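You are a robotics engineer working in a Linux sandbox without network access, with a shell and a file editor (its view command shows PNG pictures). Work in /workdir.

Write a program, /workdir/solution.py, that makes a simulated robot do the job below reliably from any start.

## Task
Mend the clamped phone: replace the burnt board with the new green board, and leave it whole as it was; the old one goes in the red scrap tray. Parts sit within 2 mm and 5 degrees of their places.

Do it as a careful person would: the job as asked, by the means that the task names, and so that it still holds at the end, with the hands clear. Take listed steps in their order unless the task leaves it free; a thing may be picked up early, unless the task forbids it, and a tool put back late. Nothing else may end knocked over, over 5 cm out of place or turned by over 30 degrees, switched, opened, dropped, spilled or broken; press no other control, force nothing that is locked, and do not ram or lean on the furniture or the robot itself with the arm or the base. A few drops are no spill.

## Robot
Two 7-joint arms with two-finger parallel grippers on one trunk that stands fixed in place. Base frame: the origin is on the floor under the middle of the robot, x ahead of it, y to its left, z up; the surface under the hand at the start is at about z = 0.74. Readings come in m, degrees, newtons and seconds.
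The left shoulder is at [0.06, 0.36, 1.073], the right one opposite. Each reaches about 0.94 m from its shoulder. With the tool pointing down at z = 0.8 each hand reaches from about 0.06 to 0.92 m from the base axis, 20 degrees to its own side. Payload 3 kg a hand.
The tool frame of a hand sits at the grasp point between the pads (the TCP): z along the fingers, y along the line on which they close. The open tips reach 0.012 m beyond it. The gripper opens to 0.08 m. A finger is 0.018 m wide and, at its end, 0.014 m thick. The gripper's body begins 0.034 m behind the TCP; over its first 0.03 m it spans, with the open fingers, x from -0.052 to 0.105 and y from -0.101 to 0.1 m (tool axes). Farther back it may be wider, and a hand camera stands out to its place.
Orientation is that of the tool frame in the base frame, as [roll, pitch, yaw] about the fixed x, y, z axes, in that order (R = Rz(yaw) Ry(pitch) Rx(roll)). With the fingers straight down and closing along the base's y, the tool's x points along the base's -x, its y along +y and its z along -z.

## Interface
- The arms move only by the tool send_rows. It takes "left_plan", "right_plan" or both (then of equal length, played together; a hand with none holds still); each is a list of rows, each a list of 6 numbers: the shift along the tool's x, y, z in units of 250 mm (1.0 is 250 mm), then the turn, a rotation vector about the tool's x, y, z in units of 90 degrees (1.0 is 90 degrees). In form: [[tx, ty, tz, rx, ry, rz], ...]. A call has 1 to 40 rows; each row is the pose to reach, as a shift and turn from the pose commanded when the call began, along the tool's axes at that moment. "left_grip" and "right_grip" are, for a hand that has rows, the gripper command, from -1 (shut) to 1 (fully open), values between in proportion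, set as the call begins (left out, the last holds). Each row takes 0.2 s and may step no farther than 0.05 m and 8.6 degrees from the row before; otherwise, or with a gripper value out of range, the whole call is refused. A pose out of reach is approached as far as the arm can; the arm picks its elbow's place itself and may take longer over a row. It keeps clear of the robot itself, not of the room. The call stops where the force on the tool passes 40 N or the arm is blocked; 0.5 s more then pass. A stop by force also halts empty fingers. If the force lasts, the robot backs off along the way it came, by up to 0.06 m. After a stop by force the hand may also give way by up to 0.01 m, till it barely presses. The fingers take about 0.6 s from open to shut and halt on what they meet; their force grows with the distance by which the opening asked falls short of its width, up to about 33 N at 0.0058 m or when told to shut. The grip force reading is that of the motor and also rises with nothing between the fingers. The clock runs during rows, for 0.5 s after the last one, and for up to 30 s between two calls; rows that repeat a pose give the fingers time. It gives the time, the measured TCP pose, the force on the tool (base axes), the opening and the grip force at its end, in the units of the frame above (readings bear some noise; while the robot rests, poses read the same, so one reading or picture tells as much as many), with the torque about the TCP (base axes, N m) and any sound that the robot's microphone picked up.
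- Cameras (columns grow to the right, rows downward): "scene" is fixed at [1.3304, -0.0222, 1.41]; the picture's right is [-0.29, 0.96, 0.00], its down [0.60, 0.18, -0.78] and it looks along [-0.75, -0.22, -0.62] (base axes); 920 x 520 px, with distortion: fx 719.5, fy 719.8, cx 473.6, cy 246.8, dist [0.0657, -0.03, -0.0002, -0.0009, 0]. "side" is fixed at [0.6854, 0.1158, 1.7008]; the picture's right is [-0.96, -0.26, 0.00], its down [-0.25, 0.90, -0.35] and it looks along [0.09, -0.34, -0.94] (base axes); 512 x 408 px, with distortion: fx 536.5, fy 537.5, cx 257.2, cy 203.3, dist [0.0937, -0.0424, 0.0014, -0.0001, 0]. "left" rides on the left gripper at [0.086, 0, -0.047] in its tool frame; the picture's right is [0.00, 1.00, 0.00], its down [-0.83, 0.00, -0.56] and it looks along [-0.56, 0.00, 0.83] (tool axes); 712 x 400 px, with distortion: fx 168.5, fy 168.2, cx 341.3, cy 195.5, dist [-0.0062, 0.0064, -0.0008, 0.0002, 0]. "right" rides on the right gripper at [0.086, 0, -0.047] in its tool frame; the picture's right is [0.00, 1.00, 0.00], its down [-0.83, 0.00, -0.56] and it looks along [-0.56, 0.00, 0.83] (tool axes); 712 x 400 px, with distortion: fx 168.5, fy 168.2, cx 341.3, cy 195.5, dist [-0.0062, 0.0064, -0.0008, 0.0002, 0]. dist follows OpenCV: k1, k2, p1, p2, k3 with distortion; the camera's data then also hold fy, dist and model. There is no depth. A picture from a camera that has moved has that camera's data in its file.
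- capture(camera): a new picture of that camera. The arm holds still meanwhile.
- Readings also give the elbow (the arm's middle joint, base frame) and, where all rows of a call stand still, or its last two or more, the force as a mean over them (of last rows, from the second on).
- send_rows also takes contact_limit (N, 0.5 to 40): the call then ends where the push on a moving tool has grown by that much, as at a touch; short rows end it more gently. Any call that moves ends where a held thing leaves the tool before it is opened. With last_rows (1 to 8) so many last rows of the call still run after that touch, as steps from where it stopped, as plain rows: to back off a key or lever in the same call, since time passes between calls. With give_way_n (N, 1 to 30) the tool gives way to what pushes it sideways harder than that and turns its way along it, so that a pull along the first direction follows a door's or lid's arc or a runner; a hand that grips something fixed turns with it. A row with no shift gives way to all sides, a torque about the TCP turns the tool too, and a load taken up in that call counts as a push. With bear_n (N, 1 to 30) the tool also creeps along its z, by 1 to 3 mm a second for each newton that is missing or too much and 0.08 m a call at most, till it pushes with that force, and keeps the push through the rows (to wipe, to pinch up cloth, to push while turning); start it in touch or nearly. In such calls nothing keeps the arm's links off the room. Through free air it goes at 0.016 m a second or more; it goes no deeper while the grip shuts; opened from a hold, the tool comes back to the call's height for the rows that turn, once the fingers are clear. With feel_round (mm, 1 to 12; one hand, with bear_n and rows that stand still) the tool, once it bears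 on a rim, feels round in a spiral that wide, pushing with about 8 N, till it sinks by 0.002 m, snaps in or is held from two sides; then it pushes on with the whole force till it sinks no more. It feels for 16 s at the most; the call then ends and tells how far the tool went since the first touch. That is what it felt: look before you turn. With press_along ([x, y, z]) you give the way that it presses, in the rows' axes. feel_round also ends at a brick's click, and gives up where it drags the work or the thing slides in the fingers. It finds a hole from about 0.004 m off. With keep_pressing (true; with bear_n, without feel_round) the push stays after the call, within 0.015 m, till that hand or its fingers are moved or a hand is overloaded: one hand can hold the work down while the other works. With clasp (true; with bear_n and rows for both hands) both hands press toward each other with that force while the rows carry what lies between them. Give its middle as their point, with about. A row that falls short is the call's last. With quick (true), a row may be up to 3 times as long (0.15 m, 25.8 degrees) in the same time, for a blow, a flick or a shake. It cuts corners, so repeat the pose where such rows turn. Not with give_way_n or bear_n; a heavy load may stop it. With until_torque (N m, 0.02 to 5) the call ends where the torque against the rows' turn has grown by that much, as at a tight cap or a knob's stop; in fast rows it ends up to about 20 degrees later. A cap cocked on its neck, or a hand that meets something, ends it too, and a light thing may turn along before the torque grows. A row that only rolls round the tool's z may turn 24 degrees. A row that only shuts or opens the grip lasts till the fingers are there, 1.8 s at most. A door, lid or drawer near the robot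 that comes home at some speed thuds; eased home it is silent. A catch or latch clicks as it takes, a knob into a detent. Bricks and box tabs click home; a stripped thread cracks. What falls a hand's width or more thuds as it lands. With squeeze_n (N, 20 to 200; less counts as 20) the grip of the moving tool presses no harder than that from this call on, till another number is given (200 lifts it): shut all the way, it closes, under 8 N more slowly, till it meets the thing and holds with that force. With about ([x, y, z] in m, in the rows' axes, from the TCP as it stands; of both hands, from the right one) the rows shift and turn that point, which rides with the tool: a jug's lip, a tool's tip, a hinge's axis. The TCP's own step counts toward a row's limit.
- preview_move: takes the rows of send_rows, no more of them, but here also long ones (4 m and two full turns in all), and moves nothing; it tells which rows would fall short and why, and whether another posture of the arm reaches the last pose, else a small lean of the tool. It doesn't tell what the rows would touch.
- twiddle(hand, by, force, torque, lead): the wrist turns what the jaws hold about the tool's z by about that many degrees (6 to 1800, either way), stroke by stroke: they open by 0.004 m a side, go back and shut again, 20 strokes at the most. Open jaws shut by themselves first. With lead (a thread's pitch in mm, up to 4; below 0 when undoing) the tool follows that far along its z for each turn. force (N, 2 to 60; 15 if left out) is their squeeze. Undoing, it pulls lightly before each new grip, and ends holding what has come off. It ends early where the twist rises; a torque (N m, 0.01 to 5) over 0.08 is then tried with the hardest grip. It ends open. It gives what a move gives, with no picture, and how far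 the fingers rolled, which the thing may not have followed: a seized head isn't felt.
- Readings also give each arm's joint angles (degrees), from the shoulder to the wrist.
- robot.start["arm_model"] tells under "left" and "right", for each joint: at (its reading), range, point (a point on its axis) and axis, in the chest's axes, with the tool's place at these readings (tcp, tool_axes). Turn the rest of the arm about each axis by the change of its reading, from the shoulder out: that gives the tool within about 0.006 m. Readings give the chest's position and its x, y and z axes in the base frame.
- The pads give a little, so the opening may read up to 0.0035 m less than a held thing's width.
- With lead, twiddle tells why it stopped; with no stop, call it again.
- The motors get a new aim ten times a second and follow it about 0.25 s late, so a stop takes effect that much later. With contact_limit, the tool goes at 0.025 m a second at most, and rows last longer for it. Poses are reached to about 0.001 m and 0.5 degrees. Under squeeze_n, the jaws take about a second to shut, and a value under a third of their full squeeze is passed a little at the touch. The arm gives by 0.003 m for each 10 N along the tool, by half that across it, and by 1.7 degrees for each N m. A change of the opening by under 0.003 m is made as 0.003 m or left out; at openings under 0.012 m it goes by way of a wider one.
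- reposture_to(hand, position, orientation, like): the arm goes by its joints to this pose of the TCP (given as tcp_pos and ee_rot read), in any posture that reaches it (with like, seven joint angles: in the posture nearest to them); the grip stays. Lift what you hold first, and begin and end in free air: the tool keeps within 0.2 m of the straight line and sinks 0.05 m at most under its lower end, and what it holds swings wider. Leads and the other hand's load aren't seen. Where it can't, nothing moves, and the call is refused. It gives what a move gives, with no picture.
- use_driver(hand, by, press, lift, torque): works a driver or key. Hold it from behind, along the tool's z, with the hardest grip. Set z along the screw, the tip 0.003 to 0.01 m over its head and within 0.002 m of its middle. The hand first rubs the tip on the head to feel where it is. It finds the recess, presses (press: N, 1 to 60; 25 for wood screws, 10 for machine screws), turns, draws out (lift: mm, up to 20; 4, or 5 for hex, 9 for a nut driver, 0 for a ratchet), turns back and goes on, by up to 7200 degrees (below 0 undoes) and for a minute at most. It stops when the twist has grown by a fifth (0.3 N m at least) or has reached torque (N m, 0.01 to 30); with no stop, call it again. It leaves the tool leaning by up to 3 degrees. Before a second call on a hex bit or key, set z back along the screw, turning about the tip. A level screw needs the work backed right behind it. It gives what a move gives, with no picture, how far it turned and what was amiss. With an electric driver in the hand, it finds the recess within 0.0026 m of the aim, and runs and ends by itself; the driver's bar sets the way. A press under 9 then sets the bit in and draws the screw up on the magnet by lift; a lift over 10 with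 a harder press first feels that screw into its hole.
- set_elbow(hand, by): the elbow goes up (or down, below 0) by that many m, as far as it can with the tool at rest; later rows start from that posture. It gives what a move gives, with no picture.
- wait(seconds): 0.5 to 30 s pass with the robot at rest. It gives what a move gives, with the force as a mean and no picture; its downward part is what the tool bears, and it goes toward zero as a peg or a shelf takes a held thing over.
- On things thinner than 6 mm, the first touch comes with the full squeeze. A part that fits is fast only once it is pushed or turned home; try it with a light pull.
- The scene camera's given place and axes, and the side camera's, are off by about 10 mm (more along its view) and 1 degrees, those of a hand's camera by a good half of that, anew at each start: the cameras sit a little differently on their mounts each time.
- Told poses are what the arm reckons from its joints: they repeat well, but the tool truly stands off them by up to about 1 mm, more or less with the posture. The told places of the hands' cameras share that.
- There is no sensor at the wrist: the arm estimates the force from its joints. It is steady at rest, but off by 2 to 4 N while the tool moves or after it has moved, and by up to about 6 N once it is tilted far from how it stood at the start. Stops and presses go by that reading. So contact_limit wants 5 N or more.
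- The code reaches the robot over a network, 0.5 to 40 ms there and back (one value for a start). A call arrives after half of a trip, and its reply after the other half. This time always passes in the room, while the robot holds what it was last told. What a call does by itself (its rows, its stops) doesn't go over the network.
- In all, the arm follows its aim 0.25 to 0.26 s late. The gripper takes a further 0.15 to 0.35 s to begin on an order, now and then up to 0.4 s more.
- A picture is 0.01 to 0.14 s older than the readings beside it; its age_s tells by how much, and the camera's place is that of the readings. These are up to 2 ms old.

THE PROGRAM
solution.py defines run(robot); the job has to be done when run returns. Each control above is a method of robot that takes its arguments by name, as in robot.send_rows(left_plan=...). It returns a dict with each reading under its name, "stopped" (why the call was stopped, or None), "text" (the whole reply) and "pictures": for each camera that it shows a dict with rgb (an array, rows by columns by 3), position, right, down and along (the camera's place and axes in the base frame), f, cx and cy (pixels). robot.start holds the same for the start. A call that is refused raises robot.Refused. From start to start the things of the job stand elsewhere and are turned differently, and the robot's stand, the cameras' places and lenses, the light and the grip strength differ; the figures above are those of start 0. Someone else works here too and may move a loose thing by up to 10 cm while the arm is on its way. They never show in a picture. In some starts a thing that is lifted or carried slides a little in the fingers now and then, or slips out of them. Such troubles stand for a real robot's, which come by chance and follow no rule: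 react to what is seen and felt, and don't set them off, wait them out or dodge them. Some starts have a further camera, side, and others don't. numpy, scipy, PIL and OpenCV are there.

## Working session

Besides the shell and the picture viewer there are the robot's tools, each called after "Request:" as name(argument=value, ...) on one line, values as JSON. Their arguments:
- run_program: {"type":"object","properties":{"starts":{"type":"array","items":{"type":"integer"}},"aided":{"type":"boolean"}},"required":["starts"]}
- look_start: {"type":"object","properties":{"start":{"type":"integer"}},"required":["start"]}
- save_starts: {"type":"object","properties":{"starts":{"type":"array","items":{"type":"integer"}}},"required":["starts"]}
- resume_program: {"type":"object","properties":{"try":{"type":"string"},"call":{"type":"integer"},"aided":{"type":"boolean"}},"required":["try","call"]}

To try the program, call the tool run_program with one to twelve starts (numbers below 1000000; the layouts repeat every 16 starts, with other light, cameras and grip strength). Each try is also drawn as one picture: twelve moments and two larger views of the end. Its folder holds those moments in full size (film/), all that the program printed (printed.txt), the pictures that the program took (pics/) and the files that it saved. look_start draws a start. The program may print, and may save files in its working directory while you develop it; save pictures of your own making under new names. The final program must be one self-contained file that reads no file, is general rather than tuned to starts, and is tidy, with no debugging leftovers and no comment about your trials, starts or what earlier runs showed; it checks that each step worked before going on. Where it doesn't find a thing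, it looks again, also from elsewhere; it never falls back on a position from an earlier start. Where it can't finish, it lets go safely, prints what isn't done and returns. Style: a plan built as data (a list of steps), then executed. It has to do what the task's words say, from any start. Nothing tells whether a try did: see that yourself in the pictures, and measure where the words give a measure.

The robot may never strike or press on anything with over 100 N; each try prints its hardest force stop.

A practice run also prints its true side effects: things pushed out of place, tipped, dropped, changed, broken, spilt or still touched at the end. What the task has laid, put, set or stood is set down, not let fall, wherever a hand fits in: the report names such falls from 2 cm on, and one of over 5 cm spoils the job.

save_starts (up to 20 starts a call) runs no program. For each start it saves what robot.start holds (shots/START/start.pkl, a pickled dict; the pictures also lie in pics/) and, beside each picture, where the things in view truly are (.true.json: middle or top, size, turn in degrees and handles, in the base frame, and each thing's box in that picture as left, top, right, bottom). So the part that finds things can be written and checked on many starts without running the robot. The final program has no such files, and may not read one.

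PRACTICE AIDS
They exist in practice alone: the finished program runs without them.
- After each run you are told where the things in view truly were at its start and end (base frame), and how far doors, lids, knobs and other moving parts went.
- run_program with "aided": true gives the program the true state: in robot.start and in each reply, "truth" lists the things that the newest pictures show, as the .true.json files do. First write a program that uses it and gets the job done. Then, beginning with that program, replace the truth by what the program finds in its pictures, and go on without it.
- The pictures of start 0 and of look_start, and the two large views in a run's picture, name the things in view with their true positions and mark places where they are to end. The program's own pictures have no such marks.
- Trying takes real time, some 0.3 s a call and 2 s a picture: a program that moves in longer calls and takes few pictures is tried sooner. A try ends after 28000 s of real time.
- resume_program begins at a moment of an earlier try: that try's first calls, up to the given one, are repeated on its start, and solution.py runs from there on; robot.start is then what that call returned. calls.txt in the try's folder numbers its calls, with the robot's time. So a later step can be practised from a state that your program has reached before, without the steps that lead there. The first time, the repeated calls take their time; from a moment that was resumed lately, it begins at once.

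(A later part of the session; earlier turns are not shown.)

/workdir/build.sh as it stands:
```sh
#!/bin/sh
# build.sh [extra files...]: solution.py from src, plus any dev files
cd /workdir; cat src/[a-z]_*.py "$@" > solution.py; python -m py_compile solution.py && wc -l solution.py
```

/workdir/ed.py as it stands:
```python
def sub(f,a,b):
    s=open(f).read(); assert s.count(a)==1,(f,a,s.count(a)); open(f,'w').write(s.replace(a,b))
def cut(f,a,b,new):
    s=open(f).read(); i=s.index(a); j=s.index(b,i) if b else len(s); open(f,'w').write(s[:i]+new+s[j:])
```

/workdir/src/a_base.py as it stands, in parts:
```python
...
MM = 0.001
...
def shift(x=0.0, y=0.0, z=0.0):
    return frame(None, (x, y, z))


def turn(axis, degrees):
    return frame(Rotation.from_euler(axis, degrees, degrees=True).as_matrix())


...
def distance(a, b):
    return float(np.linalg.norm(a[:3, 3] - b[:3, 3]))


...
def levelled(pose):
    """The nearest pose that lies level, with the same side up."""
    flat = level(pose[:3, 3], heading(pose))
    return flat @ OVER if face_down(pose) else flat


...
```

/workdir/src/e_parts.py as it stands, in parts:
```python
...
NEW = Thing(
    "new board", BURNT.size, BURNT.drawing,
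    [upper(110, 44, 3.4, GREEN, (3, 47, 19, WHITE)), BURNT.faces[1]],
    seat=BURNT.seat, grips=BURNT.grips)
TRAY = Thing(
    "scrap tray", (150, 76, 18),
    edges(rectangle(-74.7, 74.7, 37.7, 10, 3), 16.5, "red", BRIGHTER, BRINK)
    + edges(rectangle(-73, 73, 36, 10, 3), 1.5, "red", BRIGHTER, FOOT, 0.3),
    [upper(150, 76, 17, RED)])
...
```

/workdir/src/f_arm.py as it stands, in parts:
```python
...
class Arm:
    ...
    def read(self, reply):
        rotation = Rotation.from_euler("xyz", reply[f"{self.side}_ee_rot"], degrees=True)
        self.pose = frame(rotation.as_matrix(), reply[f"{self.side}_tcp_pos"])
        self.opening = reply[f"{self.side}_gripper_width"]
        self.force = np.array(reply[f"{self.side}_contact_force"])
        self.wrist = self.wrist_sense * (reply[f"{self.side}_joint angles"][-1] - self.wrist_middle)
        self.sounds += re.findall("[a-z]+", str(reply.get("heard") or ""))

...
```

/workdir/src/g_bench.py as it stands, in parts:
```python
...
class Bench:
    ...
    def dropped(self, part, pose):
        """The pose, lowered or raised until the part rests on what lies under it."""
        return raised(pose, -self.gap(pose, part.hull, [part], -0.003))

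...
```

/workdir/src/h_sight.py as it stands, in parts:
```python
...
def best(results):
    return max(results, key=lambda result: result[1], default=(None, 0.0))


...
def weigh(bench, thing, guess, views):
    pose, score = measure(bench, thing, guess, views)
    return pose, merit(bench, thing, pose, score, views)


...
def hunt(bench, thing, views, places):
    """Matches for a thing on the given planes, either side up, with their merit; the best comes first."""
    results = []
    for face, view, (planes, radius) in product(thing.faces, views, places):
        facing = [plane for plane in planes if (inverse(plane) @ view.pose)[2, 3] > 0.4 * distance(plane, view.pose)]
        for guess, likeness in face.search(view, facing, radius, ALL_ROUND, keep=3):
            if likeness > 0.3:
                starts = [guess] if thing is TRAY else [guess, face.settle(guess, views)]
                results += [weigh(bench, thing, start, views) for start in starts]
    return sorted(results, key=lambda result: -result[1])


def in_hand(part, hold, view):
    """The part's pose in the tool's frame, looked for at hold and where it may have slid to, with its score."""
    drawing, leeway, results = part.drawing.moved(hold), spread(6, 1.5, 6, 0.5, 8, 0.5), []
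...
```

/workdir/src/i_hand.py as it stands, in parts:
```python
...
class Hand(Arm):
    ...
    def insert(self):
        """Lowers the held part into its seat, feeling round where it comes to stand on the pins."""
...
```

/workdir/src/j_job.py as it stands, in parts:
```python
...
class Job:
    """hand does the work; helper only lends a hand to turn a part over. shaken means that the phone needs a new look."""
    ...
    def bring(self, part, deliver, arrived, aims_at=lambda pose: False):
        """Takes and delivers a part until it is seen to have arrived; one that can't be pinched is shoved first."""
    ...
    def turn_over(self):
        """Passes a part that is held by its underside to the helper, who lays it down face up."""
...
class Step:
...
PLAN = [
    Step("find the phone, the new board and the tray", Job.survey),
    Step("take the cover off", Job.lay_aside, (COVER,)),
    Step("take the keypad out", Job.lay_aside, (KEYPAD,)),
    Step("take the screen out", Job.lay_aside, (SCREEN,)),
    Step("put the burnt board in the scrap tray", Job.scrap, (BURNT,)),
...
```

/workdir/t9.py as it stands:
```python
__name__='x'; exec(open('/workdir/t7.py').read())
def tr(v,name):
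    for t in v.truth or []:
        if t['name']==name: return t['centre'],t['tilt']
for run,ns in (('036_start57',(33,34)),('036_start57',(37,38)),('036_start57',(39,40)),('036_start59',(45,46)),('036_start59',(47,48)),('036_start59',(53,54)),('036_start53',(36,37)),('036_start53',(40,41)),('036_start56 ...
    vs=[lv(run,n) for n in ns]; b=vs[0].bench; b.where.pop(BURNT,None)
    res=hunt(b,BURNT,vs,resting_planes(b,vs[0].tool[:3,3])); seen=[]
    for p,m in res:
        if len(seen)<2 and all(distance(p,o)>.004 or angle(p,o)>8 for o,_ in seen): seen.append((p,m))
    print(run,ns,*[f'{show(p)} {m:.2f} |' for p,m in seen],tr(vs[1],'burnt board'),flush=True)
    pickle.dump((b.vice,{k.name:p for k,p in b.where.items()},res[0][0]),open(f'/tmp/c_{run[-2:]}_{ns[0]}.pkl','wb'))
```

```bash
cd /workdir && cat src/j_job.py; cat dev/hook.py dev/drops.py; cat lg.sh; cat t7.py t10.py; cat dev/v.py
```

```text
# ------------------------------------------------------------------ the work

ROUNDS = 7
SEARCH_PLACES = ((0, 0), (0.02, 0.12), (0.15, 0.06), (-0.1, 0.05), (0, 0.25), (0.2, 0.22), (0, -0.08))
PULLS = ((3, 0), (4.5, 0), (6, 0), (6, 1.5), (6, -1.5), (7, 2.5), (7, -2.5), (8, 4), (8, -4))


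class Job:
    """hand does the work; helper only lends a hand to turn a part over. shaken means that the phone needs a new look."""

    def __init__(self, robot):
        self.robot, self.bench = robot, Bench()
        self.hand = self.helper = None
        self.shaken = False

    @property
    def latched(self):
        """Whether the cover's catch holds, by what it was last heard to do."""
        return next((sound for sound in reversed(self.hand.sounds) if sound in ("pop", "snap")), "snap") == "snap"

    # -------------------------------------------------------------- taking stock

    def find_phone_from_afar(self):
        results = []
        for name in ("scene", "side"):
            if name in self.robot.start["pictures"] and best(results)[1] < 0.8:
                picture = self.robot.capture(camera=name)["pictures"][name]
                view = View(picture, Camera(picture))
                results += PHONE.faces[0].search(view, [shift(0.6, 0, TABLE + 0.05)], 0.45, ALL_ROUND, keep=1)
        phone, likeness = best(results)
        if likeness < 0.62:
            raise Setback("the phone is not in view")
        return phone

    def survey(self):
        """Measures the phone from several sides and by touch, which also calibrates the hand's camera."""
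        phone, bench = self.find_phone_from_afar(), self.bench
        if self.hand is None:
            sides = ("right", "left") if phone[1, 3] < 0 else ("left", "right")
            self.hand, self.helper = (Hand(self.robot, side, bench) for side in sides)
        self.helper.move(self.helper.home, pace=0.04)
        hand, views, sightings = self.hand, [], []
        hand.camera.mount = np.eye(4)

        def sight(tool, radius, turns):
            hand.move(*hand.way_to(hand.drawn_in(tool, 0.77), 3), opening=0.03)
            views.append(hand.look())
            pose, score = find_phone(views[-1], phone, radius, turns)
            if score < SURE:
                raise Setback("the phone is not where it seemed to be")
            sightings.append(pose)

        sight(hand.drawn_in(phone @ shift(-0.02, 0, 0.18) @ OVER, hand.stretch(phone) - 0.1), 0.07, range(-20, 21, 5))
        phone = levelled(sightings[0])
        for degrees in (0, 60, 120, 180):
            sight(phone @ shift(z=0.125) @ turn("z", degrees) @ OVER, 0.035, (-4, 0, 4))
        phone, _ = calibrate(views, sightings)

        top = (PHONE.size[2] + TIP) * MM
        touch = phone @ shift(-0.02, 0, top) @ OVER
        hand.move(*(hand.drawn_in(pose, 0.78) for pose in hand.way_to(raised(touch, 0.07), 3)))
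        hand.move(raised(touch, 0.025))
        if not hand.push(raised(touch, -0.025), contact_limit=6) or abs(hand.pose[2, 3] - touch[2, 3]) > 0.023:
            hand.move(raised(touch, 0.07))
            raise Setback("the fingers did not meet the cover")
        sightings = [fit(PHONE.drawing, phone, [view], FREE, (1.5, 1.5))[0] for view in views]
        phone, _ = calibrate(views, sightings, hand.pose[2, 3] - top)
        hand.move(raised(hand.aim, 0.02))
        for back in (0.04, 0.0):
            hand.move(phone @ shift(-back, 0, 0.085) @ OVER)
            views.append(hand.look())
        phone, score = fit(PHONE.drawing, phone, views, FIXED_HEIGHT, (2.5, 1.5, 1.5), calibrate=True)
        if score < SURE:
            raise Setback("the pictures of the phone do not agree")

        hand.camera.calibrated = True
        bench.vice = levelled(phone)
        bench.where = {part: bench.seat(part) for part in (BURNT, SCREEN, KEYPAD, COVER)}
        for thing in (TRAY, NEW):
            bench.lose(thing, views[0].tool)
            pose, belief = best(hunt(bench, thing, views[:1], resting_planes(bench, views[0].tool[:3, 3])[:1]))
            bench.where[thing] = pose if belief > 0.3 else self.seek(thing)

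    def check_vice(self):
        """Follows the vice, with what is seated in it, in the newest picture."""
        hand, bench = self.hand, self.bench
        solids = bench.solids() + ([hand.part.solid(hand.view.tool @ hand.hold)] if hand.part else [])
        vice, score = fit(VICE.drawing, bench.vice, [hand.view], FIXED_HEIGHT, (4, 2.5, 1.5, 1.5), solids)
        if score > SURE:
            for part in filter(bench.seated, PARTS):
                bench.where[part] = vice @ inverse(bench.vice) @ bench.where[part]
            bench.vice = vice

    def locate(self, thing):
        """Looks closely at a thing where it was last seen, or else searches for it."""
        bench, views = self.bench, []
        if thing in bench.where:
            for way in best_sides(bench, bench.where[thing]):
                views.append(self.hand.look_at(bench.where[thing][:3, 3], way))
                if bench.on_phone(thing) and way == 0:
                    self.check_vice()
                pose, score = measure(bench, thing, bench.where[thing], views)
                if score > 0.65 and slope(pose) < 1:
                    break
            if score < SURE or merit(bench, thing, pose, score, views) < 0.07:
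                bench.lose(thing, bench.where[thing])
        bench.where[thing] = bench.settled(thing, pose if thing in bench.where else self.seek(thing))
        return bench.where[thing]

    def seek(self, thing):
        """Searches round where a thing went missing, then all over the bench, and checks each find from close by."""
        hand, bench = self.hand, self.bench
        places = [bench.lost[thing]] + [bench.vice @ shift(x, y) for x, y in SEARCH_PLACES]
        for place in places:
            centre, checked = at_height(place, bench.vice[2, 3])[:3, 3], []
            views = [hand.look_at(centre, way, 0.0, 0.12, 0.08) for way in (0, 90)]
            for pose, belief in hunt(bench, thing, views, resting_planes(bench, centre)):
                if belief > 0.07 and len(checked) < 2 and all(distance(pose, other) > 0.03 for other in checked):
                    checked.append(pose)
                    close = [hand.look_at(pose[:3, 3], way, 0.02, 0.07) for way in best_sides(bench, pose)]
                    plane = pose @ thing.face(pose).pose
                    pose, belief = best([weigh(bench, thing, pose, close), *hunt(bench, thing, close, [([plane], 0.03)])])
                    if belief > 0.17:
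                        return pose
        raise Setback(f"the {thing.name} is not to be seen")

    # -------------------------------------------------------------- moving parts

    def bring(self, part, deliver, arrived, aims_at=lambda pose: False):
        """Takes and delivers a part until it is seen to have arrived; one that can't be pinched is shoved first."""
        hand = self.hand
        for _ in range(ROUNDS):
            if arrived(self.locate(part)):
                return
            grasp = hand.choose_grasp(part)
            if grasp is None:
                hand.shove(part, aims_at)
                continue
            tidy = grasp.square and slope(self.bench.where[part]) < 4
            caught = part is COVER and self.latched
            hand.pinch(part, grasp)
            if caught:
                self.unlatch()
            hand.lift()
            deliver(tidy)
        raise Setback(f"the {part.name} does not come to its place")

    def unlatch(self):
        """Pulls the cover, and rocks it if need be, too lightly to lift the vice."""
        hand, start = self.hand, self.hand.aim
        for pull, degrees in PULLS:
            hand.push(raised(start, pull * MM) @ turn("y", degrees))
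            if not self.latched:
                hand.push(raised(start, 8 * MM))
            if not self.latched:
                return
        hand.push(start)
        hand.release()
        self.bench.where[COVER] = self.bench.seat(COVER)
        raise Setback("the cover's catch holds")

    def turn_over(self):
        """Passes a part that is held by its underside to the helper, who lays it down face up."""
        giver, taker, part = self.hand, self.helper, self.hand.part
        giver.point_level(level((0.5, 0, TABLE + 0.15), 90 if giver.side == "right" else -90) @ OVER @ turn("y", 90))
        pose = giver.pose @ giver.hold
        grasp = max((Grasp(way, higher=-3, room=10) for way in (0, 180)), key=lambda g: (pose @ inverse(g.hold(part, False)))[2, 0])
        tool = pose @ inverse(grasp.hold(part, False))
        beside = (inverse(tool) @ giver.pose)[0, 3]
        taker.grip(grasp.opening(part))
        taker.point_level(tool @ shift(beside - math.copysign(0.023, beside)))
        taker.grip(0)
        if taker.opening < (part.size[1] - 4) * MM:
            taker.grip(grasp.opening(part))
            raise Setback(f"the other hand missed the {part.name}")
        taker.part, taker.grasp, taker.hold = part, grasp, inverse(taker.pose) @ pose
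        giver.part = None
        giver.grip(grasp.opening(part))
        giver.point_down()
        giver.go_home()
        taker.point_down()
        taker.set_down(giver)
        taker.go_home()

    def drop_in_tray(self):
        hand, bench, part = self.hand, self.bench, self.hand.part

        def bed():
            poses = hand.laid(bench.where[TRAY] @ shift(z=0.004))
            return next(pose for pose in poses if abs(pose[:3, 0] @ bench.where[TRAY][:3, 0]) > 0.9)

        hand.carry(bed())
        tray, score = fit(TRAY.drawing, bench.where[TRAY], [hand.view], LYING, solids=[part.solid(hand.pose @ hand.hold)])
        if score < SURE:
            bench.lose(TRAY, tray)
            raise Setback("the tray has moved")
        bench.where[TRAY] = tray
        pose = bed()
        tool = pose @ inverse(hand.hold)
        tool = raised(tool, 1.5 * MM - bench.gap(tool, hand.outline(hand.opening + 0.006), margin=0.002))
        hand.move(at_height(tool, hand.aim[2, 3]))
        hand.push(tool, contact_limit=10)
        hand.release(2.5)
        bench.where[part] = pose

    # -------------------------------------------------------------- the steps

    def lay_aside(self, part):
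        put = self.bench.put
        self.bring(part, lambda tidy: self.hand.set_down(), lambda pose: part in put and distance(pose, put[part]) < 0.025)

    def scrap(self, part):
        if TRAY not in self.bench.where:
            self.locate(TRAY)
        inside = partial(self.bench.in_tray, part)
        self.bring(part, lambda tidy: self.drop_in_tray() if tidy else self.hand.set_down(), inside, inside)

    def install(self, part):
        hand, bench = self.hand, self.bench

        def arrived(pose):
            if bench.on_phone(part):
                self.shaken = not bench.seated(part, pose)
            elif self.shaken:
                self.shaken = False
                for earlier in GOES_IN_AFTER[part]:
                    self.install(earlier)
                self.locate(part)
            return bench.seated(part)

        def deliver(tidy):
            if self.shaken or not tidy:
                hand.set_down()
            elif face_down(OVER @ hand.hold):
                self.turn_over()
            else:
                hand.carry(bench.seat(part))
                self.check_vice()
                hand.insert()

        self.bring(part, deliver, arrived)

    def press_home(self, part):
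        """Presses on the cover's rims until its catch snaps; where it won't, the cover comes off again."""
        hand, bench = self.hand, self.bench
        if self.shaken:
            self.install(part)
        for x in (-0.004, 0.04, -0.04):
            if not self.latched:
                tool = bench.seat(part) @ shift(x, 0, (part.size[2] + TIP) * MM) @ OVER
                hand.travel(tool, 0.038, 0.006)
                hand.move(raised(tool, 0.005))
                rest, stopped = hand.force, hand.push(raised(tool, -0.002))
                while not (self.latched or stopped) and hand.force[2] - rest[2] < 34 and hand.aim[2, 3] > tool[2, 3] - 0.03:
                    sideways = (hand.force - rest)[:2] * 0.15 * MM
                    stopped = hand.push(shift(*sideways, -0.002) @ hand.aim)
                hand.move(raised(tool, 0.015), pace=0.008)
        if not self.latched:
            self.lay_aside(part)
            raise Setback("the cover has not snapped in")
        if not bench.seated(part, self.locate(part)):
            raise Setback("the cover does not sit flush")

    def withdraw(self):
        self.hand.go_home()

    def regroup(self):
        """After a setback: gets both hands free, and notes where a part has slipped out of them."""
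        if self.bench.vice is None:
            return
        self.shaken = True
        for hand in sorted((self.hand, self.helper), key=lambda hand: hand.part is not None):
            if hand.part:
                hand.grip(0)
            if hand.lost_hold():
                self.bench.lose(hand.part, hand.pose)
                hand.part = None
            hand.point_down()
            if hand.strained:
                hand.straighten()
            hand.travel(hand.aim)
            if hand.part:
                hand.set_down(self.hand)
            if hand is self.helper and distance(hand.aim, hand.home) > 0.01:
                hand.go_home()


# ------------------------------------------------------------------ the plan

@dataclass
class Step:
    title: str
    action: Callable
    things: tuple = ()


PLAN = [
    Step("find the phone, the new board and the tray", Job.survey),
    Step("take the cover off", Job.lay_aside, (COVER,)),
    Step("take the keypad out", Job.lay_aside, (KEYPAD,)),
    Step("take the screen out", Job.lay_aside, (SCREEN,)),
    Step("put the burnt board in the scrap tray", Job.scrap, (BURNT,)),
    Step("fit the new board", Job.install, (NEW,)),
    Step("fit the screen", Job.install, (SCREEN,)),
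    Step("fit the keypad", Job.install, (KEYPAD,)),
    Step("put the cover on", Job.install, (COVER,)),
    Step("press the cover home", Job.press_home, (COVER,)),
    Step("take the hand away", Job.withdraw),
]
LET_GO = Step("let go and take the hand away", Job.withdraw)
ATTEMPTS = 6


def carry_out(job, step, regroup_first=False):
    for attempt in range(ATTEMPTS):
        try:
            if attempt or regroup_first:
                job.regroup()
            step.action(job, *step.things)
            print(f"Done: {step.title}")
            return True
        except (Setback, job.robot.Refused) as setback:
            print(f"Setback ({step.title}): {setback}")
    return False


def run(robot):
    job = Job(robot)
    for number, step in enumerate(PLAN):
        if not carry_out(job, step):
            if job.bench.vice is not None:
                carry_out(job, LET_GO, regroup_first=True)
            print("Not done: " + "; ".join(left.title for left in PLAN[number:]))
            return


# ---- dev instrumentation
import builtins, pickle, traceback, time as _time
Thing.__repr__ = lambda s: s.name
_log = open('log.txt', 'w'); _S = dict(n=0, job=None, truth=None, t=0, calls=0, hist=[])
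def print(*a):
    builtins.print(*a, file=_log, flush=True)
    if str(a[0]).startswith(('Setback', 'Not done', 'CRASH')): builtins.print(str(a[0]).replace('Setback ', '')[:90])
def _v(a, b):
    d = difference(a, b); return ' '.join(f'{x:.1f}' for x in np.r_[d[:3] * 1000, np.degrees(d[3:])])
def _p(p): return 'None' if p is None else f'[{p[0,3]*1000:.1f} {p[1,3]*1000:.1f} {p[2,3]*1000:.1f} h{heading(p):.1f} t{tilt(p):.1f}]'
_NAMES = {'front cover': 'front cover', 'keypad': 'keypad', 'screen': 'small screen', 'burnt board': 'burnt board', 'new board': 'new green board', 'scrap tray': 'red scrap tray'}
def _truth(thing):
    for t in _S['truth'] or []:
        if t['name'] == _NAMES[thing.name]: return f"TRUE {t['centre']} foot {t['foot_top_z']} h{(t['yaw']+90)%360-180:.0f} t{t['tilt']}"
    return ''
class _Robot:
    def __init__(s, r): s.r = r; s.start = r.start; s.Refused = r.Refused
    def __getattr__(s, name):
        def call(**kw):
            reply = getattr(s.r, name)(**kw); _S['calls'] += 1
            if name == 'capture': _S['truth'] = reply.get('truth')
            if name == 'preview_move' and 'fall short' in reply['text']: print('     preview', reply['text'][:150].replace('\n', ' '))
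            _S['reply'] = reply; _S['el'] = min(_S.get('el', 0), reply.get('right_elbow', (0, 0))[1]); _S['why'] = ' '.join(l for l in reply['text'].split('\n') if 'out of reach' in l or 'stopped' in l)[:170]
            _S['t'] = reply.get('time', _S['t']); _S['heard'] = reply.get('heard')
            return reply
        return call
def _wrap(owner, name, after, before=None):
    old = owner[name] if isinstance(owner, dict) else getattr(owner, name)
    def new(*a, **k):
        if before: before(*a, **k)
        r = old(*a, **k)
        if after: after(r, *a, **k)
        return r
    if isinstance(owner, dict): owner[name] = new
    else: setattr(owner, name, new)
def _look(v, arm):
    _S['n'] += 1; job = _S['job']; v.name = f"v{_S['n']:03d}"
    st = dict(picture=v.picture, tool=v.tool, opening=v.opening, mount=arm.camera.mount, grey=arm.camera.grey, truth=_S['truth'],
              part=arm.part and arm.part.name, hold=arm.hold, vice=job.bench.vice,
              where={k.name: p for k, p in job.bench.where.items()})
    pickle.dump(st, open(v.name + '.pkl', 'wb')); print(f"  look {v.name} call {_S['calls']} t {_S['t']}", _p(v.tool))
_wrap(Arm, 'look', _look)
_wrap(Arm, 'play', lambda r, arm, poses, opening=None, **k: print(f"    play {arm.side[0]} {len(poses)} to", _p(poses[-1]), 'e', _v(poses[-1], arm.pose), 'F', arm.force, 'w', arm.opening, 'j', np.round(_S['reply'][arm.side + '_joint angles']).astype(int).tolist(), 'el', _S['reply'][arm.side + '_elbow'], r and _S['why'] or '', _S['heard'] or ''))
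_g = globals()
_wrap(_g, 'find_phone', lambda r, *a: print('  find_phone', _p(r[0]), round(r[1], 2)))
_wrap(Job, 'find_phone_from_afar', lambda r, job: print('  afar', _p(r)))
_wrap(_g, 'calibrate', lambda r, views, *a: print('  calibrate', _p(r[0]), round(r[1], 2), 'mount', _v(np.eye(4), views[0].camera.mount)))
_wrap(_g, 'in_hand', lambda r, part, hold, view: print('  in_hand', part.name, _v(hold, r[0]), round(r[1], 2), _p(view.tool @ r[0]), _truth(part)))
def _hunted(r, bench, thing, *a):
    _S['quiet'] = False; seen = []
    for p, m in r:
        if len(seen) < 3 and all(distance(p, o) > .004 or angle(p, o) > 8 for o, _ in seen): seen.append((p, m))
    print('  hunt', thing.name, *[f'{_p(p)} {m:.2f}' for p, m in seen], _truth(thing))
_wrap(_g, 'hunt', _hunted, lambda *a: _S.update(quiet=True))
_wrap(_g, 'measure', lambda r, bench, thing, guess, views, *a: _S.get('quiet') or print('   measure', thing.name, len(views), _p(r[0]), round(r[1], 2), 'm', round(merit(bench, thing, *r, views), 2), 'seat ' + _v(bench.seat(thing), r[0]) if distance(bench.seat(thing), r[0]) < .02 else '', _truth(thing)))
_wrap(Job, 'check_vice', lambda r, job: print('  vice', _p(job.bench.vice)))
_wrap(Job, '__init__', lambda r, job, robot: _S.update(job=job))
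_wrap(Hand, 'choose_grasp', lambda r, hand, part: print(' GRASP', part.name, r and ' '.join(f'{k}={v:.1f}' if k != 'piece' else 'PIECE' for k, v in vars(r).items() if v)))
_wrap(Hand, 'shove', None, lambda hand, part, *a: print(' SHOVE', part.name))
_wrap(Hand, 'shove_path', lambda r, hand, part, way, l: print('  way', (way * l * 1000).round(), r and _p(r[0])))
for _o, _n in ((Job, 'seek'), (Job, 'turn_over'), (Job, 'regroup'), (Hand, 'set_down'), (Hand, 'insert'), (Arm, 'straighten')):
    _wrap(_o, _n, None, lambda *a, n=_n: print(' ' + n.upper()))
_run = run
def run(robot):
    t = _time.time()
    try: _run(_Robot(robot))
    except Exception: print('CRASH ' + traceback.format_exc()[-80:]); print(traceback.format_exc())
    print('elbow', _S['el'], 'real', round(_time.time() - t), 'cpu', round(_time.process_time()))

# ---- dev: let parts go at random points of a carry
_rng = np.random.default_rng(int(np.abs(np.array(_time.time() * 1000)) % 2**31))
_S['drops'] = {}
_travel = Hand.travel
def _dropping(self, goal, opening=None, clearance=0.012):
    n = _S['drops']
    if self.part and self.camera.calibrated and distance(self.aim, goal) > 0.06 and sum(n.values()) < 5 and n.get(self.part, 0) < 2 and _rng.random() < (0.3 if self.part in (SCREEN, KEYPAD) else 0.55):
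        count = math.ceil(max(1, distance(self.aim, goal) / 0.01, abs(self.spin(goal)) / 6, angle(self.aim, goal) / 6))
        route = self.bench.route(self.way_to(goal, count), self.outline(self.opening), clearance)
        near = np.array([np.linalg.norm((r[:2, 3] - self.bench.vice[:2, 3])) for r in route])
        w = np.where((near < 0.11) & (near > 0.015), 3.0, 1.0); k = _rng.choice(len(route), p=w / w.sum())
        self.move(*route[:k + 1:2], route[k])
        n[self.part] = n.get(self.part, 0) + 1; print('DROP', self.part.name, _p(self.pose @ self.hold))
        self.play([self.aim], self.opening + 0.008)
        raise Setback('dropped ' + self.part.name)
    return _travel(self, goal, opening, clearance)
Hand.travel = _dropping
#!/bin/bash
# lg.sh run pattern after [nth]
grep -v -E "play|preview|  look|  vice" runs/$1/log.txt | awk -v p="$2" -v n=${3:-20} -v k=${4:-1} '$0~p{c++} c>=k&&m<n{print;m++}' | sed -E 's/ foot \[[^]]*\]//; s/Grasp\(way=/(/; s/, (x|higher|pitch|room|bar)=/ /g' | cut -c1-190
exec(open('/workdir/dev/v.py').read())
import time
def fake(b):
    h=Hand.__new__(Hand); h.bench=b; h.side='right'; h.reaches=lambda *p: True; h.drags=[]; return h
if __name__=='__main__':
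    vice,where,pose=pickle.load(open('/tmp/c54.pkl','rb')); b=Bench(); b.vice=vice; b.where={THINGS[k]:p for k,p in where.items()}; b.where[COVER]=pose
    h=fake(b); t=time.time(); g=h.choose_grasp(COVER); print(g,time.time()-t, g and show(pose@inverse(g.hold(COVER,False))))
__name__='x'; exec(open('/workdir/t7.py').read())
ims=[]
for run,ns,pose in (('036_start59',(47,48),level((.6809,-.2044,.7583),89.7)@turn('x',32)),('036_start56',(40,41),level((.7486,-.2027,.7538),90)@turn('x',-21))):
    vs=[lv(run,n) for n in ns]; b=vs[0].bench
    pose=best(refine(b,BURNT,q,vs) for q in (pose,levelled(pose)@turn('x',-difference(levelled(pose),pose)[3]*57.3)))
    pose,sc=pose
    k=b.where[NEW]; both=BURNT.solid(pose),NEW.solid(k)
    print(show(pose),sc,'shared',np.mean(np.less(*crossing(both[1], place_points(pose, BURNT.underside), UP))),NEW.misfit(k,vs,both),BURNT.misfit(pose,vs,both),'whole',NEW.misfit(pose,vs),BURNT.misfit(pose,vs),'like',BURNT.likeness(pose,vs),merit(b,BURNT,pose,sc,vs))
    ims+=[overlay(v,[(BURNT.drawing,pose)],(190,40,500,300),2) for v in vs]
grid(ims,2)
import pickle, glob, json, sys, os
for _f in sorted(glob.glob('/workdir/src/[a-e]_*.py')): exec(open(_f).read())
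np.set_printoptions(suppress=True,precision=2,linewidth=150)
def loadv(f,cam):
    d=pickle.load(open(f,'rb')); v=View(d,cam,frame(d['R'],d['tcp']),d['w']); v.name=os.path.basename(f)[:-4]; v.truth=d.get('truth'); return v
def startcam(n,c='right'):
    return Camera(pickle.load(open(f'/workdir/shots/{n}/start.pkl','rb'))['pictures'][c])
def show(p): return f'{p[:3,3]*1000} h{heading(p):.2f} t{tilt(p):.2f}'
def panel(v,pose,hx=68,hy=32,res=0.1,z=0,drawing=None):
    X,Y=np.meshgrid(np.arange(-hx,hx,res),np.arange(hy,-hy,-res))
    uv=v.project(place_points(pose,np.stack([X,Y,np.full_like(X,z)],-1)*MM)).astype(np.float32)
    im=cv2.remap(v.rgb,uv,None,cv2.INTER_CUBIC); im=np.ascontiguousarray((np.clip(im/1.7,0,1)**0.8*255).astype(np.uint8)[:,:,::-1])
    for k in range(-300,301,10):
        x=int(round((k+hx)/res)); y=int(round((hy-k)/res))
        cv2.putText(im,str(k),(x-10,14),0,0.4,(0,255,255),1); cv2.putText(im,str(k),(2,y+4),0,0.4,(0,255,255),1)
        for j in range(-300,301,10): cv2.circle(im,(x,int(round((hy-j)/res))),1,(0,0,255),-1)
    return im
def cam0():
    cam=startcam(0); cam.mount=np.load('/workdir/dev/mount0.npy'); return cam
def k0(cam,pat): return [loadv(f,cam) for f in sorted(glob.glob('/workdir/runs/012_start0/k_'+pat+'.pkl'))]
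def gauge(name,outline,z,ch,look,pose,vs,when=FACE,reach=3,freez=True):
    off=0;dz=0
    out=[]
    for fz in ((False,True) if freez else (False,)):
      off=0;dz=0
      for it in range(4):
        def E(o,d): return edges((outline[0]+o*outline[1],outline[1]),z+d,ch,look,when)
        A=[];b=[];w=[]
        for v in vs:
            m=match(v,E(off,dz),pose,reach if it<2 else 1.5)
            if not m: continue
            r=m.misses(pose,v.camera.mount); p0=m.edges.point.copy()
            m.edges.point=p0+m.edges.out*1e-4; r1=m.misses(pose,v.camera.mount)
            m.edges.point=p0+UP*1e-4; r2=m.misses(pose,v.camera.mount)
            A.append(np.c_[r1-r,r2-r]*10); b.append(r); w.append(m.strength)
        if not A: print(name,'unseen'); return
        A=np.vstack(A);b=np.concatenate(b);w=np.concatenate(w); x=np.zeros(2)
        for k in range(5):
            ww=w/(1+((b+A@x)/(1.0 if it<2 else .5))**2); x=-np.linalg.solve(A.T@(ww[:,None]*A)+np.diag([1e-3,0.3 if fz else 1e9]),A.T@(ww*b))
        off+=x[0];dz+=x[1]
      base=np.mean(np.einsum('ij,ij->i',outline[0],outline[1]))
      out.append(f'at {base+off:6.2f} z {z+dz:6.2f} rms {np.sqrt((w*(b+A@x)**2).sum()/(w.sum()+1e-9)):.2f} s {w.mean():.2f} n {len(w)}')
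    print(f'{name:14s}',' | '.join(out))
def mrect(name,x0,x1,h,z,ch,look,pose,vs,c=3,**kw):
    gauge(name+' x0',line((x0,-h+c),(x0,h-c),(-1,0)),z,ch,look,pose,vs,**kw)
    gauge(name+' x1',line((x1,-h+c),(x1,h-c),(1,0)),z,ch,look,pose,vs,**kw)
    gauge(name+' y',joined([line((x0+c,s*h),(x1-c,s*h),(0,s)) for s in (-1,1)]),z,ch,look,pose,vs,**kw)
def overlay(v,items,crop=None,sc=2):
    im=cv2.resize((np.clip(v.rgb/1.7,0,1)**0.8*255).astype(np.uint8)[:,:,::-1],None,fx=sc,fy=sc,interpolation=cv2.INTER_CUBIC)
    for drawing,pose,*sol in items:
        m=match(v,drawing,pose,1.5,*sol)
        if not m: continue
        px=v.project(place_points(pose,m.edges.point)); r=m.misses(pose,v.camera.mount)
        for p,e,s in zip(px,r,m.strength):
            cv2.circle(im,tuple(np.round(((p+.5)*sc-.5)*4).astype(int)),4,(0,255,0) if s>.5 and abs(e)<.8 else (0,0,255),-1,cv2.LINE_AA,2)
    if crop: im=im[crop[1]*sc:crop[3]*sc,crop[0]*sc:crop[2]*sc]
    im=np.ascontiguousarray(im); cv2.putText(im,getattr(v,'name',''),(4,14),0,.5,(0,255,255),1); return im
def grid(ims,cols,out='/workdir/v.png'):
    ims=list(ims)
    while len(ims)%cols: ims.append(np.zeros_like(ims[0]))
    cv2.imwrite(out,np.vstack([np.hstack(ims[i:i+cols]) for i in range(0,len(ims),cols)]))
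def dstr(a,b):
    d=difference(a,b); return ' '.join(f'{x:5.1f}' for x in np.r_[d[:3]*1000,np.degrees(d[3:])])
RUNS={**{n:f'/workdir/runs/007_start{n}' for n in (1,2,3,4)},**{n:f'/workdir/runs/008_start{n}' for n in (5,6,7,8,9,10,11,12,13,14,15)}}
for _f in sorted(glob.glob('/workdir/src/[f-i]_*.py')): exec(open(_f).read())
THINGS={t.name:t for t in PARTS+(TRAY,)}
def lv(run,n):
    d=pickle.load(open(glob.glob(f'/workdir/runs/{run}*/v{n:03d}.pkl')[0],'rb')); cam=Camera.__new__(Camera); cam.mount=d['mount']; cam.grey=d['grey']
    v=View(d['picture'],cam,d['tool'],d['opening']); v.name=f'{run} v{n}'; v.d=d; v.truth=d['truth']
    if d['vice'] is not None:
        v.bench=Bench(); v.bench.vice=d['vice']; v.bench.where={THINGS[k]:p for k,p in d['where'].items()}
    return v
Thing.__repr__=lambda s:s.name
```

```bash
cd /workdir && time python t9.py && time python t10.py
```

```text
036_start57 (33, 34) [ 638.51 -200.37  752.08] h90.60 t0.00 0.41 | [ 662.41 -212.33  735.21] h-7.30 t92.15 0.00 | ([0.639, -0.201, 0.754], 0)
036_start57 (37, 38) [ 957.01 -256.79  756.6 ] h90.80 t174.81 0.05 | [ 960.   -250.58  753.2 ] h-70.08 t155.91 0.03 | None
036_start57 (39, 40) [ 638.92 -199.83  751.92] h90.54 t0.00 0.33 | [ 638.46 -149.82  751.94] h-89.51 t0.00 0.15 | ([0.639, -0.201, 0.754], 0)
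036_start59 (45, 46) [ 732.38 -154.29  755.88] h-92.09 t114.46 0.05 | [ 590.79 -220.1   754.64] h179.64 t0.00 0.00 | ([0.682, -0.204, 0.76], 33)
036_start59 (47, 48) [ 673.73 -205.03  755.07] h94.82 t20.62 0.03 | [ 674.42 -205.25  754.16] h95.34 t11.71 0.02 | ([0.682, -0.204, 0.76], 33)
036_start59 (53, 54) [ 515.35 -217.84  743.92] h117.66 t0.00 0.20 | [ 519.66 -214.71  754.92] h120.15 t56.91 0.05 | ([0.515, -0.218, 0.746], 0)
036_start53 (36, 37) [ 788.53 -204.49  757.69] h89.92 t0.00 0.40 | [ 789.79 -204.34  755.87] h89.30 t56.06 0.07 | ([0.788, -0.204, 0.76], 0)
036_start53 (40, 41) [ 671.87 -160.2   782.27] h-134.07 t133.17 0.07 | [ 700.43 -177.46  772.58] h-99.87 t172.27 0.05 | ([0.779, -0.124, 0.758], 24)
036_start56 (40, 41) [ 749.01 -202.89  744.33] h89.79 t9.35 0.10 | [ 749.57 -202.59  753.09] h89.26 t29.47 0.04 | ([0.749, -0.203, 0.756], 21)
036_start56 (46, 47) [ 759.16 -149.54  749.69] h89.71 t9.20 0.43 | [ 759.22 -149.49  757.33] h89.91 t20.42 0.09 | ([0.759, -0.15, 0.752], 8)
[ 680.89 -204.4   758.36] h89.69 t32.03 0.818335833963082 shared 0.19130434782608696 0.009603376500308514 0.03205479308962822 whole 0.1734803318977356 0.1052328422665596 like 0.6132407784461975 0.268574255385956
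[ 748.55 -202.73  753.83] h89.97 t21.15 0.8180171644703582 shared 0.19130434782608696 0.02368934080004692 0.015650521963834763 whole 0.17652207612991333 0.0852528065443039 like 0.5749966502189636 0.3847602052737193
real	1m56.449s
user	1m57.606s
sys	0m1.764s

real	0m0.554s
user	0m0.664s
sys	0m0.041s
```

```bash
cd /workdir && python - <<'EOF'
exec(open('ed.py').read())
sub('src/h_sight.py','''                results += [weigh(bench, thing, start, views) for start in starts]
    return sorted''','''                results += [weigh(bench, thing, start, views) for start in starts]
    pose, belief = best(results)
    if 0 < belief < 0.3 and thing is not TRAY:
        leans = product("xy", (-40, -28, -16, 16, 28, 40))
        results += [weigh(bench, thing, bench.dropped(thing, levelled(pose) @ turn(*lean)), views) for lean in leans]
    return sorted''')
EOF
time python t9.py
```

```text
036_start57 (33, 34) [ 638.51 -200.37  752.08] h90.60 t0.00 0.41 | [ 662.41 -212.33  735.21] h-7.30 t92.15 0.00 | ([0.639, -0.201, 0.754], 0)
036_start57 (37, 38) [ 958.35 -260.88  755.19] h92.06 t173.75 0.06 | [ 958.37 -260.89  755.17] h-87.91 t173.61 0.06 | None
036_start57 (39, 40) [ 638.92 -199.83  751.92] h90.54 t0.00 0.33 | [ 638.46 -149.82  751.94] h-89.51 t0.00 0.15 | ([0.639, -0.201, 0.754], 0)
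036_start59 (45, 46) [ 732.38 -154.29  755.88] h-92.09 t114.46 0.05 | [ 728.23 -156.33  769.99] h-88.78 t127.10 0.03 | ([0.682, -0.204, 0.76], 33)
036_start59 (47, 48) [ 670.57 -204.48  764.7 ] h90.25 t30.38 0.05 | [ 673.56 -204.6   769.85] h89.88 t37.15 0.03 | ([0.682, -0.204, 0.76], 33)
036_start59 (53, 54) [ 515.35 -217.84  743.92] h117.65 t0.00 0.20 | [ 516.57 -216.82  748.12] h117.10 t23.03 0.09 | ([0.515, -0.218, 0.746], 0)
036_start53 (36, 37) [ 788.53 -204.49  757.69] h89.92 t0.00 0.40 | [ 789.79 -204.34  755.87] h89.30 t56.06 0.07 | ([0.788, -0.204, 0.76], 0)
036_start53 (40, 41) [ 671.87 -160.2   782.27] h-134.07 t133.17 0.07 | [ 700.43 -177.46  772.58] h-99.87 t172.27 0.05 | ([0.779, -0.124, 0.758], 24)
036_start56 (40, 41) [ 748.56 -202.73  753.85] h89.96 t21.28 0.38 | [ 749.01 -202.89  744.33] h89.79 t9.35 0.10 | ([0.749, -0.203, 0.756], 21)
036_start56 (46, 47) [ 759.16 -149.54  749.69] h89.71 t9.20 0.43 | [ 759.22 -149.49  757.33] h89.91 t20.42 0.09 | ([0.759, -0.15, 0.752], 8)
real	1m51.547s
user	1m52.912s
sys	0m1.398s
```

```bash
cd /workdir && python - <<'EOF'
exec(open('ed.py').read())
sub('src/h_sight.py','''        leans = product("xy", (-40, -28, -16, 16, 28, 40))
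        results += [weigh(bench, thing, bench.dropped(thing, levelled(pose) @ turn(*lean)), views) for lean in leans]
''','''        for axis, aside, degrees in product((0, 90), (-8, 0, 8), (-40, -28, -16, 16, 28, 40)):
            lean = turn("z", axis) @ shift(0, aside * MM) @ turn("x", degrees) @ turn("z", -axis)
            results.append(weigh(bench, thing, bench.dropped(thing, levelled(pose) @ lean), views))
''')
EOF
time python t9.py
```

```text
036_start57 (33, 34) [ 638.51 -200.37  752.08] h90.60 t0.00 0.41 | [ 662.41 -212.33  735.21] h-7.30 t92.15 0.00 | ([0.639, -0.201, 0.754], 0)
036_start57 (37, 38) [ 958.35 -260.88  755.19] h92.06 t173.75 0.06 | [ 958.37 -260.89  755.17] h-87.91 t173.61 0.06 | None
036_start57 (39, 40) [ 638.92 -199.83  751.92] h90.54 t0.00 0.33 | [ 638.46 -149.82  751.94] h-89.51 t0.00 0.15 | ([0.639, -0.201, 0.754], 0)
036_start59 (45, 46) [ 732.38 -154.29  755.88] h-92.09 t114.46 0.05 | [ 728.23 -156.33  769.99] h-88.78 t127.10 0.03 | ([0.682, -0.204, 0.76], 33)
036_start59 (47, 48) [ 681.91 -204.46  759.56] h90.16 t27.06 0.22 | [ 670.57 -204.48  764.7 ] h90.25 t30.38 0.05 | ([0.682, -0.204, 0.76], 33)
036_start59 (53, 54) [ 515.35 -217.84  743.92] h117.65 t0.00 0.20 | [ 516.57 -216.82  748.12] h117.10 t23.03 0.09 | ([0.515, -0.218, 0.746], 0)
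036_start53 (36, 37) [ 788.53 -204.49  757.69] h89.92 t0.00 0.40 | [ 789.79 -204.34  755.87] h89.30 t56.06 0.07 | ([0.788, -0.204, 0.76], 0)
036_start53 (40, 41) [ 671.87 -160.2   782.27] h-134.07 t133.17 0.07 | [ 700.43 -177.46  772.58] h-99.87 t172.27 0.05 | ([0.779, -0.124, 0.758], 24)
036_start56 (40, 41) [ 748.56 -202.73  753.85] h89.96 t21.28 0.38 | [ 749.01 -202.89  744.33] h89.79 t9.35 0.10 | ([0.749, -0.203, 0.756], 21)
036_start56 (46, 47) [ 759.16 -149.54  749.69] h89.71 t9.20 0.43 | [ 759.22 -149.49  757.33] h89.91 t20.42 0.09 | ([0.759, -0.15, 0.752], 8)
real	1m50.088s
user	1m51.151s
sys	0m1.536s
```

```bash
cd /workdir && cat t11.py; cat flipbuild.sh dev/flip.py; cat ed.py
```

```text
__name__='x'; exec(open('/workdir/t7.py').read())
def case(f,part):
    vice,where,pose=pickle.load(open(f,'rb')); b=Bench(); b.vice=vice; b.where={THINGS[k]:p for k,p in where.items()}; b.where[part]=pose; return b
class Stop(Exception): pass
def plan(b,part):
    h=fake(b); h.tried=[]; t=time.time(); g=h.choose_grasp(part); p=b.where[part]
    out=f'{part.name} {show(p)} '
    if g: return out+'GRASP '+' '.join(f'{k}={v:.1f}' if k != 'piece' else 'PIECE' for k, v in vars(g).items() if v)+f' tool t{slope(p@inverse(g.hold(part,face_down(p)))):.0f}'
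    old=h.shove_path; log=[]
    def sp(part,way,l):
        r=old(part,way,l); log.append(f'{(way[:2]*l*1000).round()} {r and show(r[0])}'); return r
    def tv(*a): raise Stop
    h.shove_path=sp; h.travel=tv
    try: h.shove(part,(lambda q: b.in_tray(part,q)) if part is BURNT else (lambda q: False))
    except Stop: pass
    except Setback as e: log.append(str(e))
    return out+'SHOVE '+' ; '.join(log)+f' {time.time()-t:.1f}s'
print(plan(case('/tmp/c54.pkl',COVER),COVER))
for c in ('59_47','53_36','56_40','56_46'): print(plan(case(f'/tmp/c_{c}.pkl',BURNT),BURNT))
b=case('/tmp/c_53_36.pkl',BURNT)
for Y,t in ((36,-45),(40,-33),(48,0),(58,0),(62,-23),(72,-14),(85,0),(97,13),(104,21),(140,-21),(160,20),(176,-24),(184,-21)):
  for other in (0,1):
    b=case('/tmp/c_53_36.pkl',BURNT); part=BURNT
    if not other:
        if Y>130: continue
        del b.where[NEW],b.where[BURNT]; part=NEW
    p=b.vice@shift(0,Y*MM,0.02)@turn('x',t); b.where[part]=p; b.where[part]=raised(p,-b.gap(p,part.hull[len(part.underside):],[part])-0.0016*math.cos(math.radians(t)) if abs(t)>6 else -b.gap(p,part.hull,[part]))
    print(Y,plan(b,part))
#!/bin/sh
cd /workdir; ./build.sh dev/hook.py dev/flip.py; sed -i 's/hold(part, False)/hold(part, not face_down(OVER @ giver.hold))/g' solution.py

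# ---- dev: lay the parts aside face down
def _flip_aside(job, part):
    bench = job.bench
    job.bring(part, lambda: part in bench.put and distance(bench.where[part], bench.put[part]) < 0.025, lambda tidy: job.turn_over())
for _s in PLAN:
    if _s.action is Job.lay_aside: _s.action = _flip_aside
PLAN.insert(5, Step('flip new', _flip_aside, (NEW,)))
def sub(f,a,b):
    s=open(f).read(); assert s.count(a)==1,(f,a,s.count(a)); open(f,'w').write(s.replace(a,b))
def cut(f,a,b,new):
    s=open(f).read(); i=s.index(a); j=s.index(b,i) if b else len(s); open(f,'w').write(s[:i]+new+s[j:])
```

```bash
cd /workdir && cat > dev/flip.py <<'EOF'

# ---- dev: lay the parts aside face down
def _flip_aside(job, part):
    bench = job.bench
    job.bring(part, lambda tidy: job.turn_over(), lambda pose: part in bench.put and distance(pose, bench.put[part]) < 0.025)
for _s in PLAN:
    if _s.action is Job.lay_aside: _s.action = _flip_aside
PLAN.insert(5, Step('flip new', _flip_aside, (NEW,)))
EOF
sed -i 's/^ATTEMPTS = 6/ATTEMPTS = 8/' src/j_job.py && ./build.sh dev/hook.py dev/drops.py
```

```text
1769 solution.py
```

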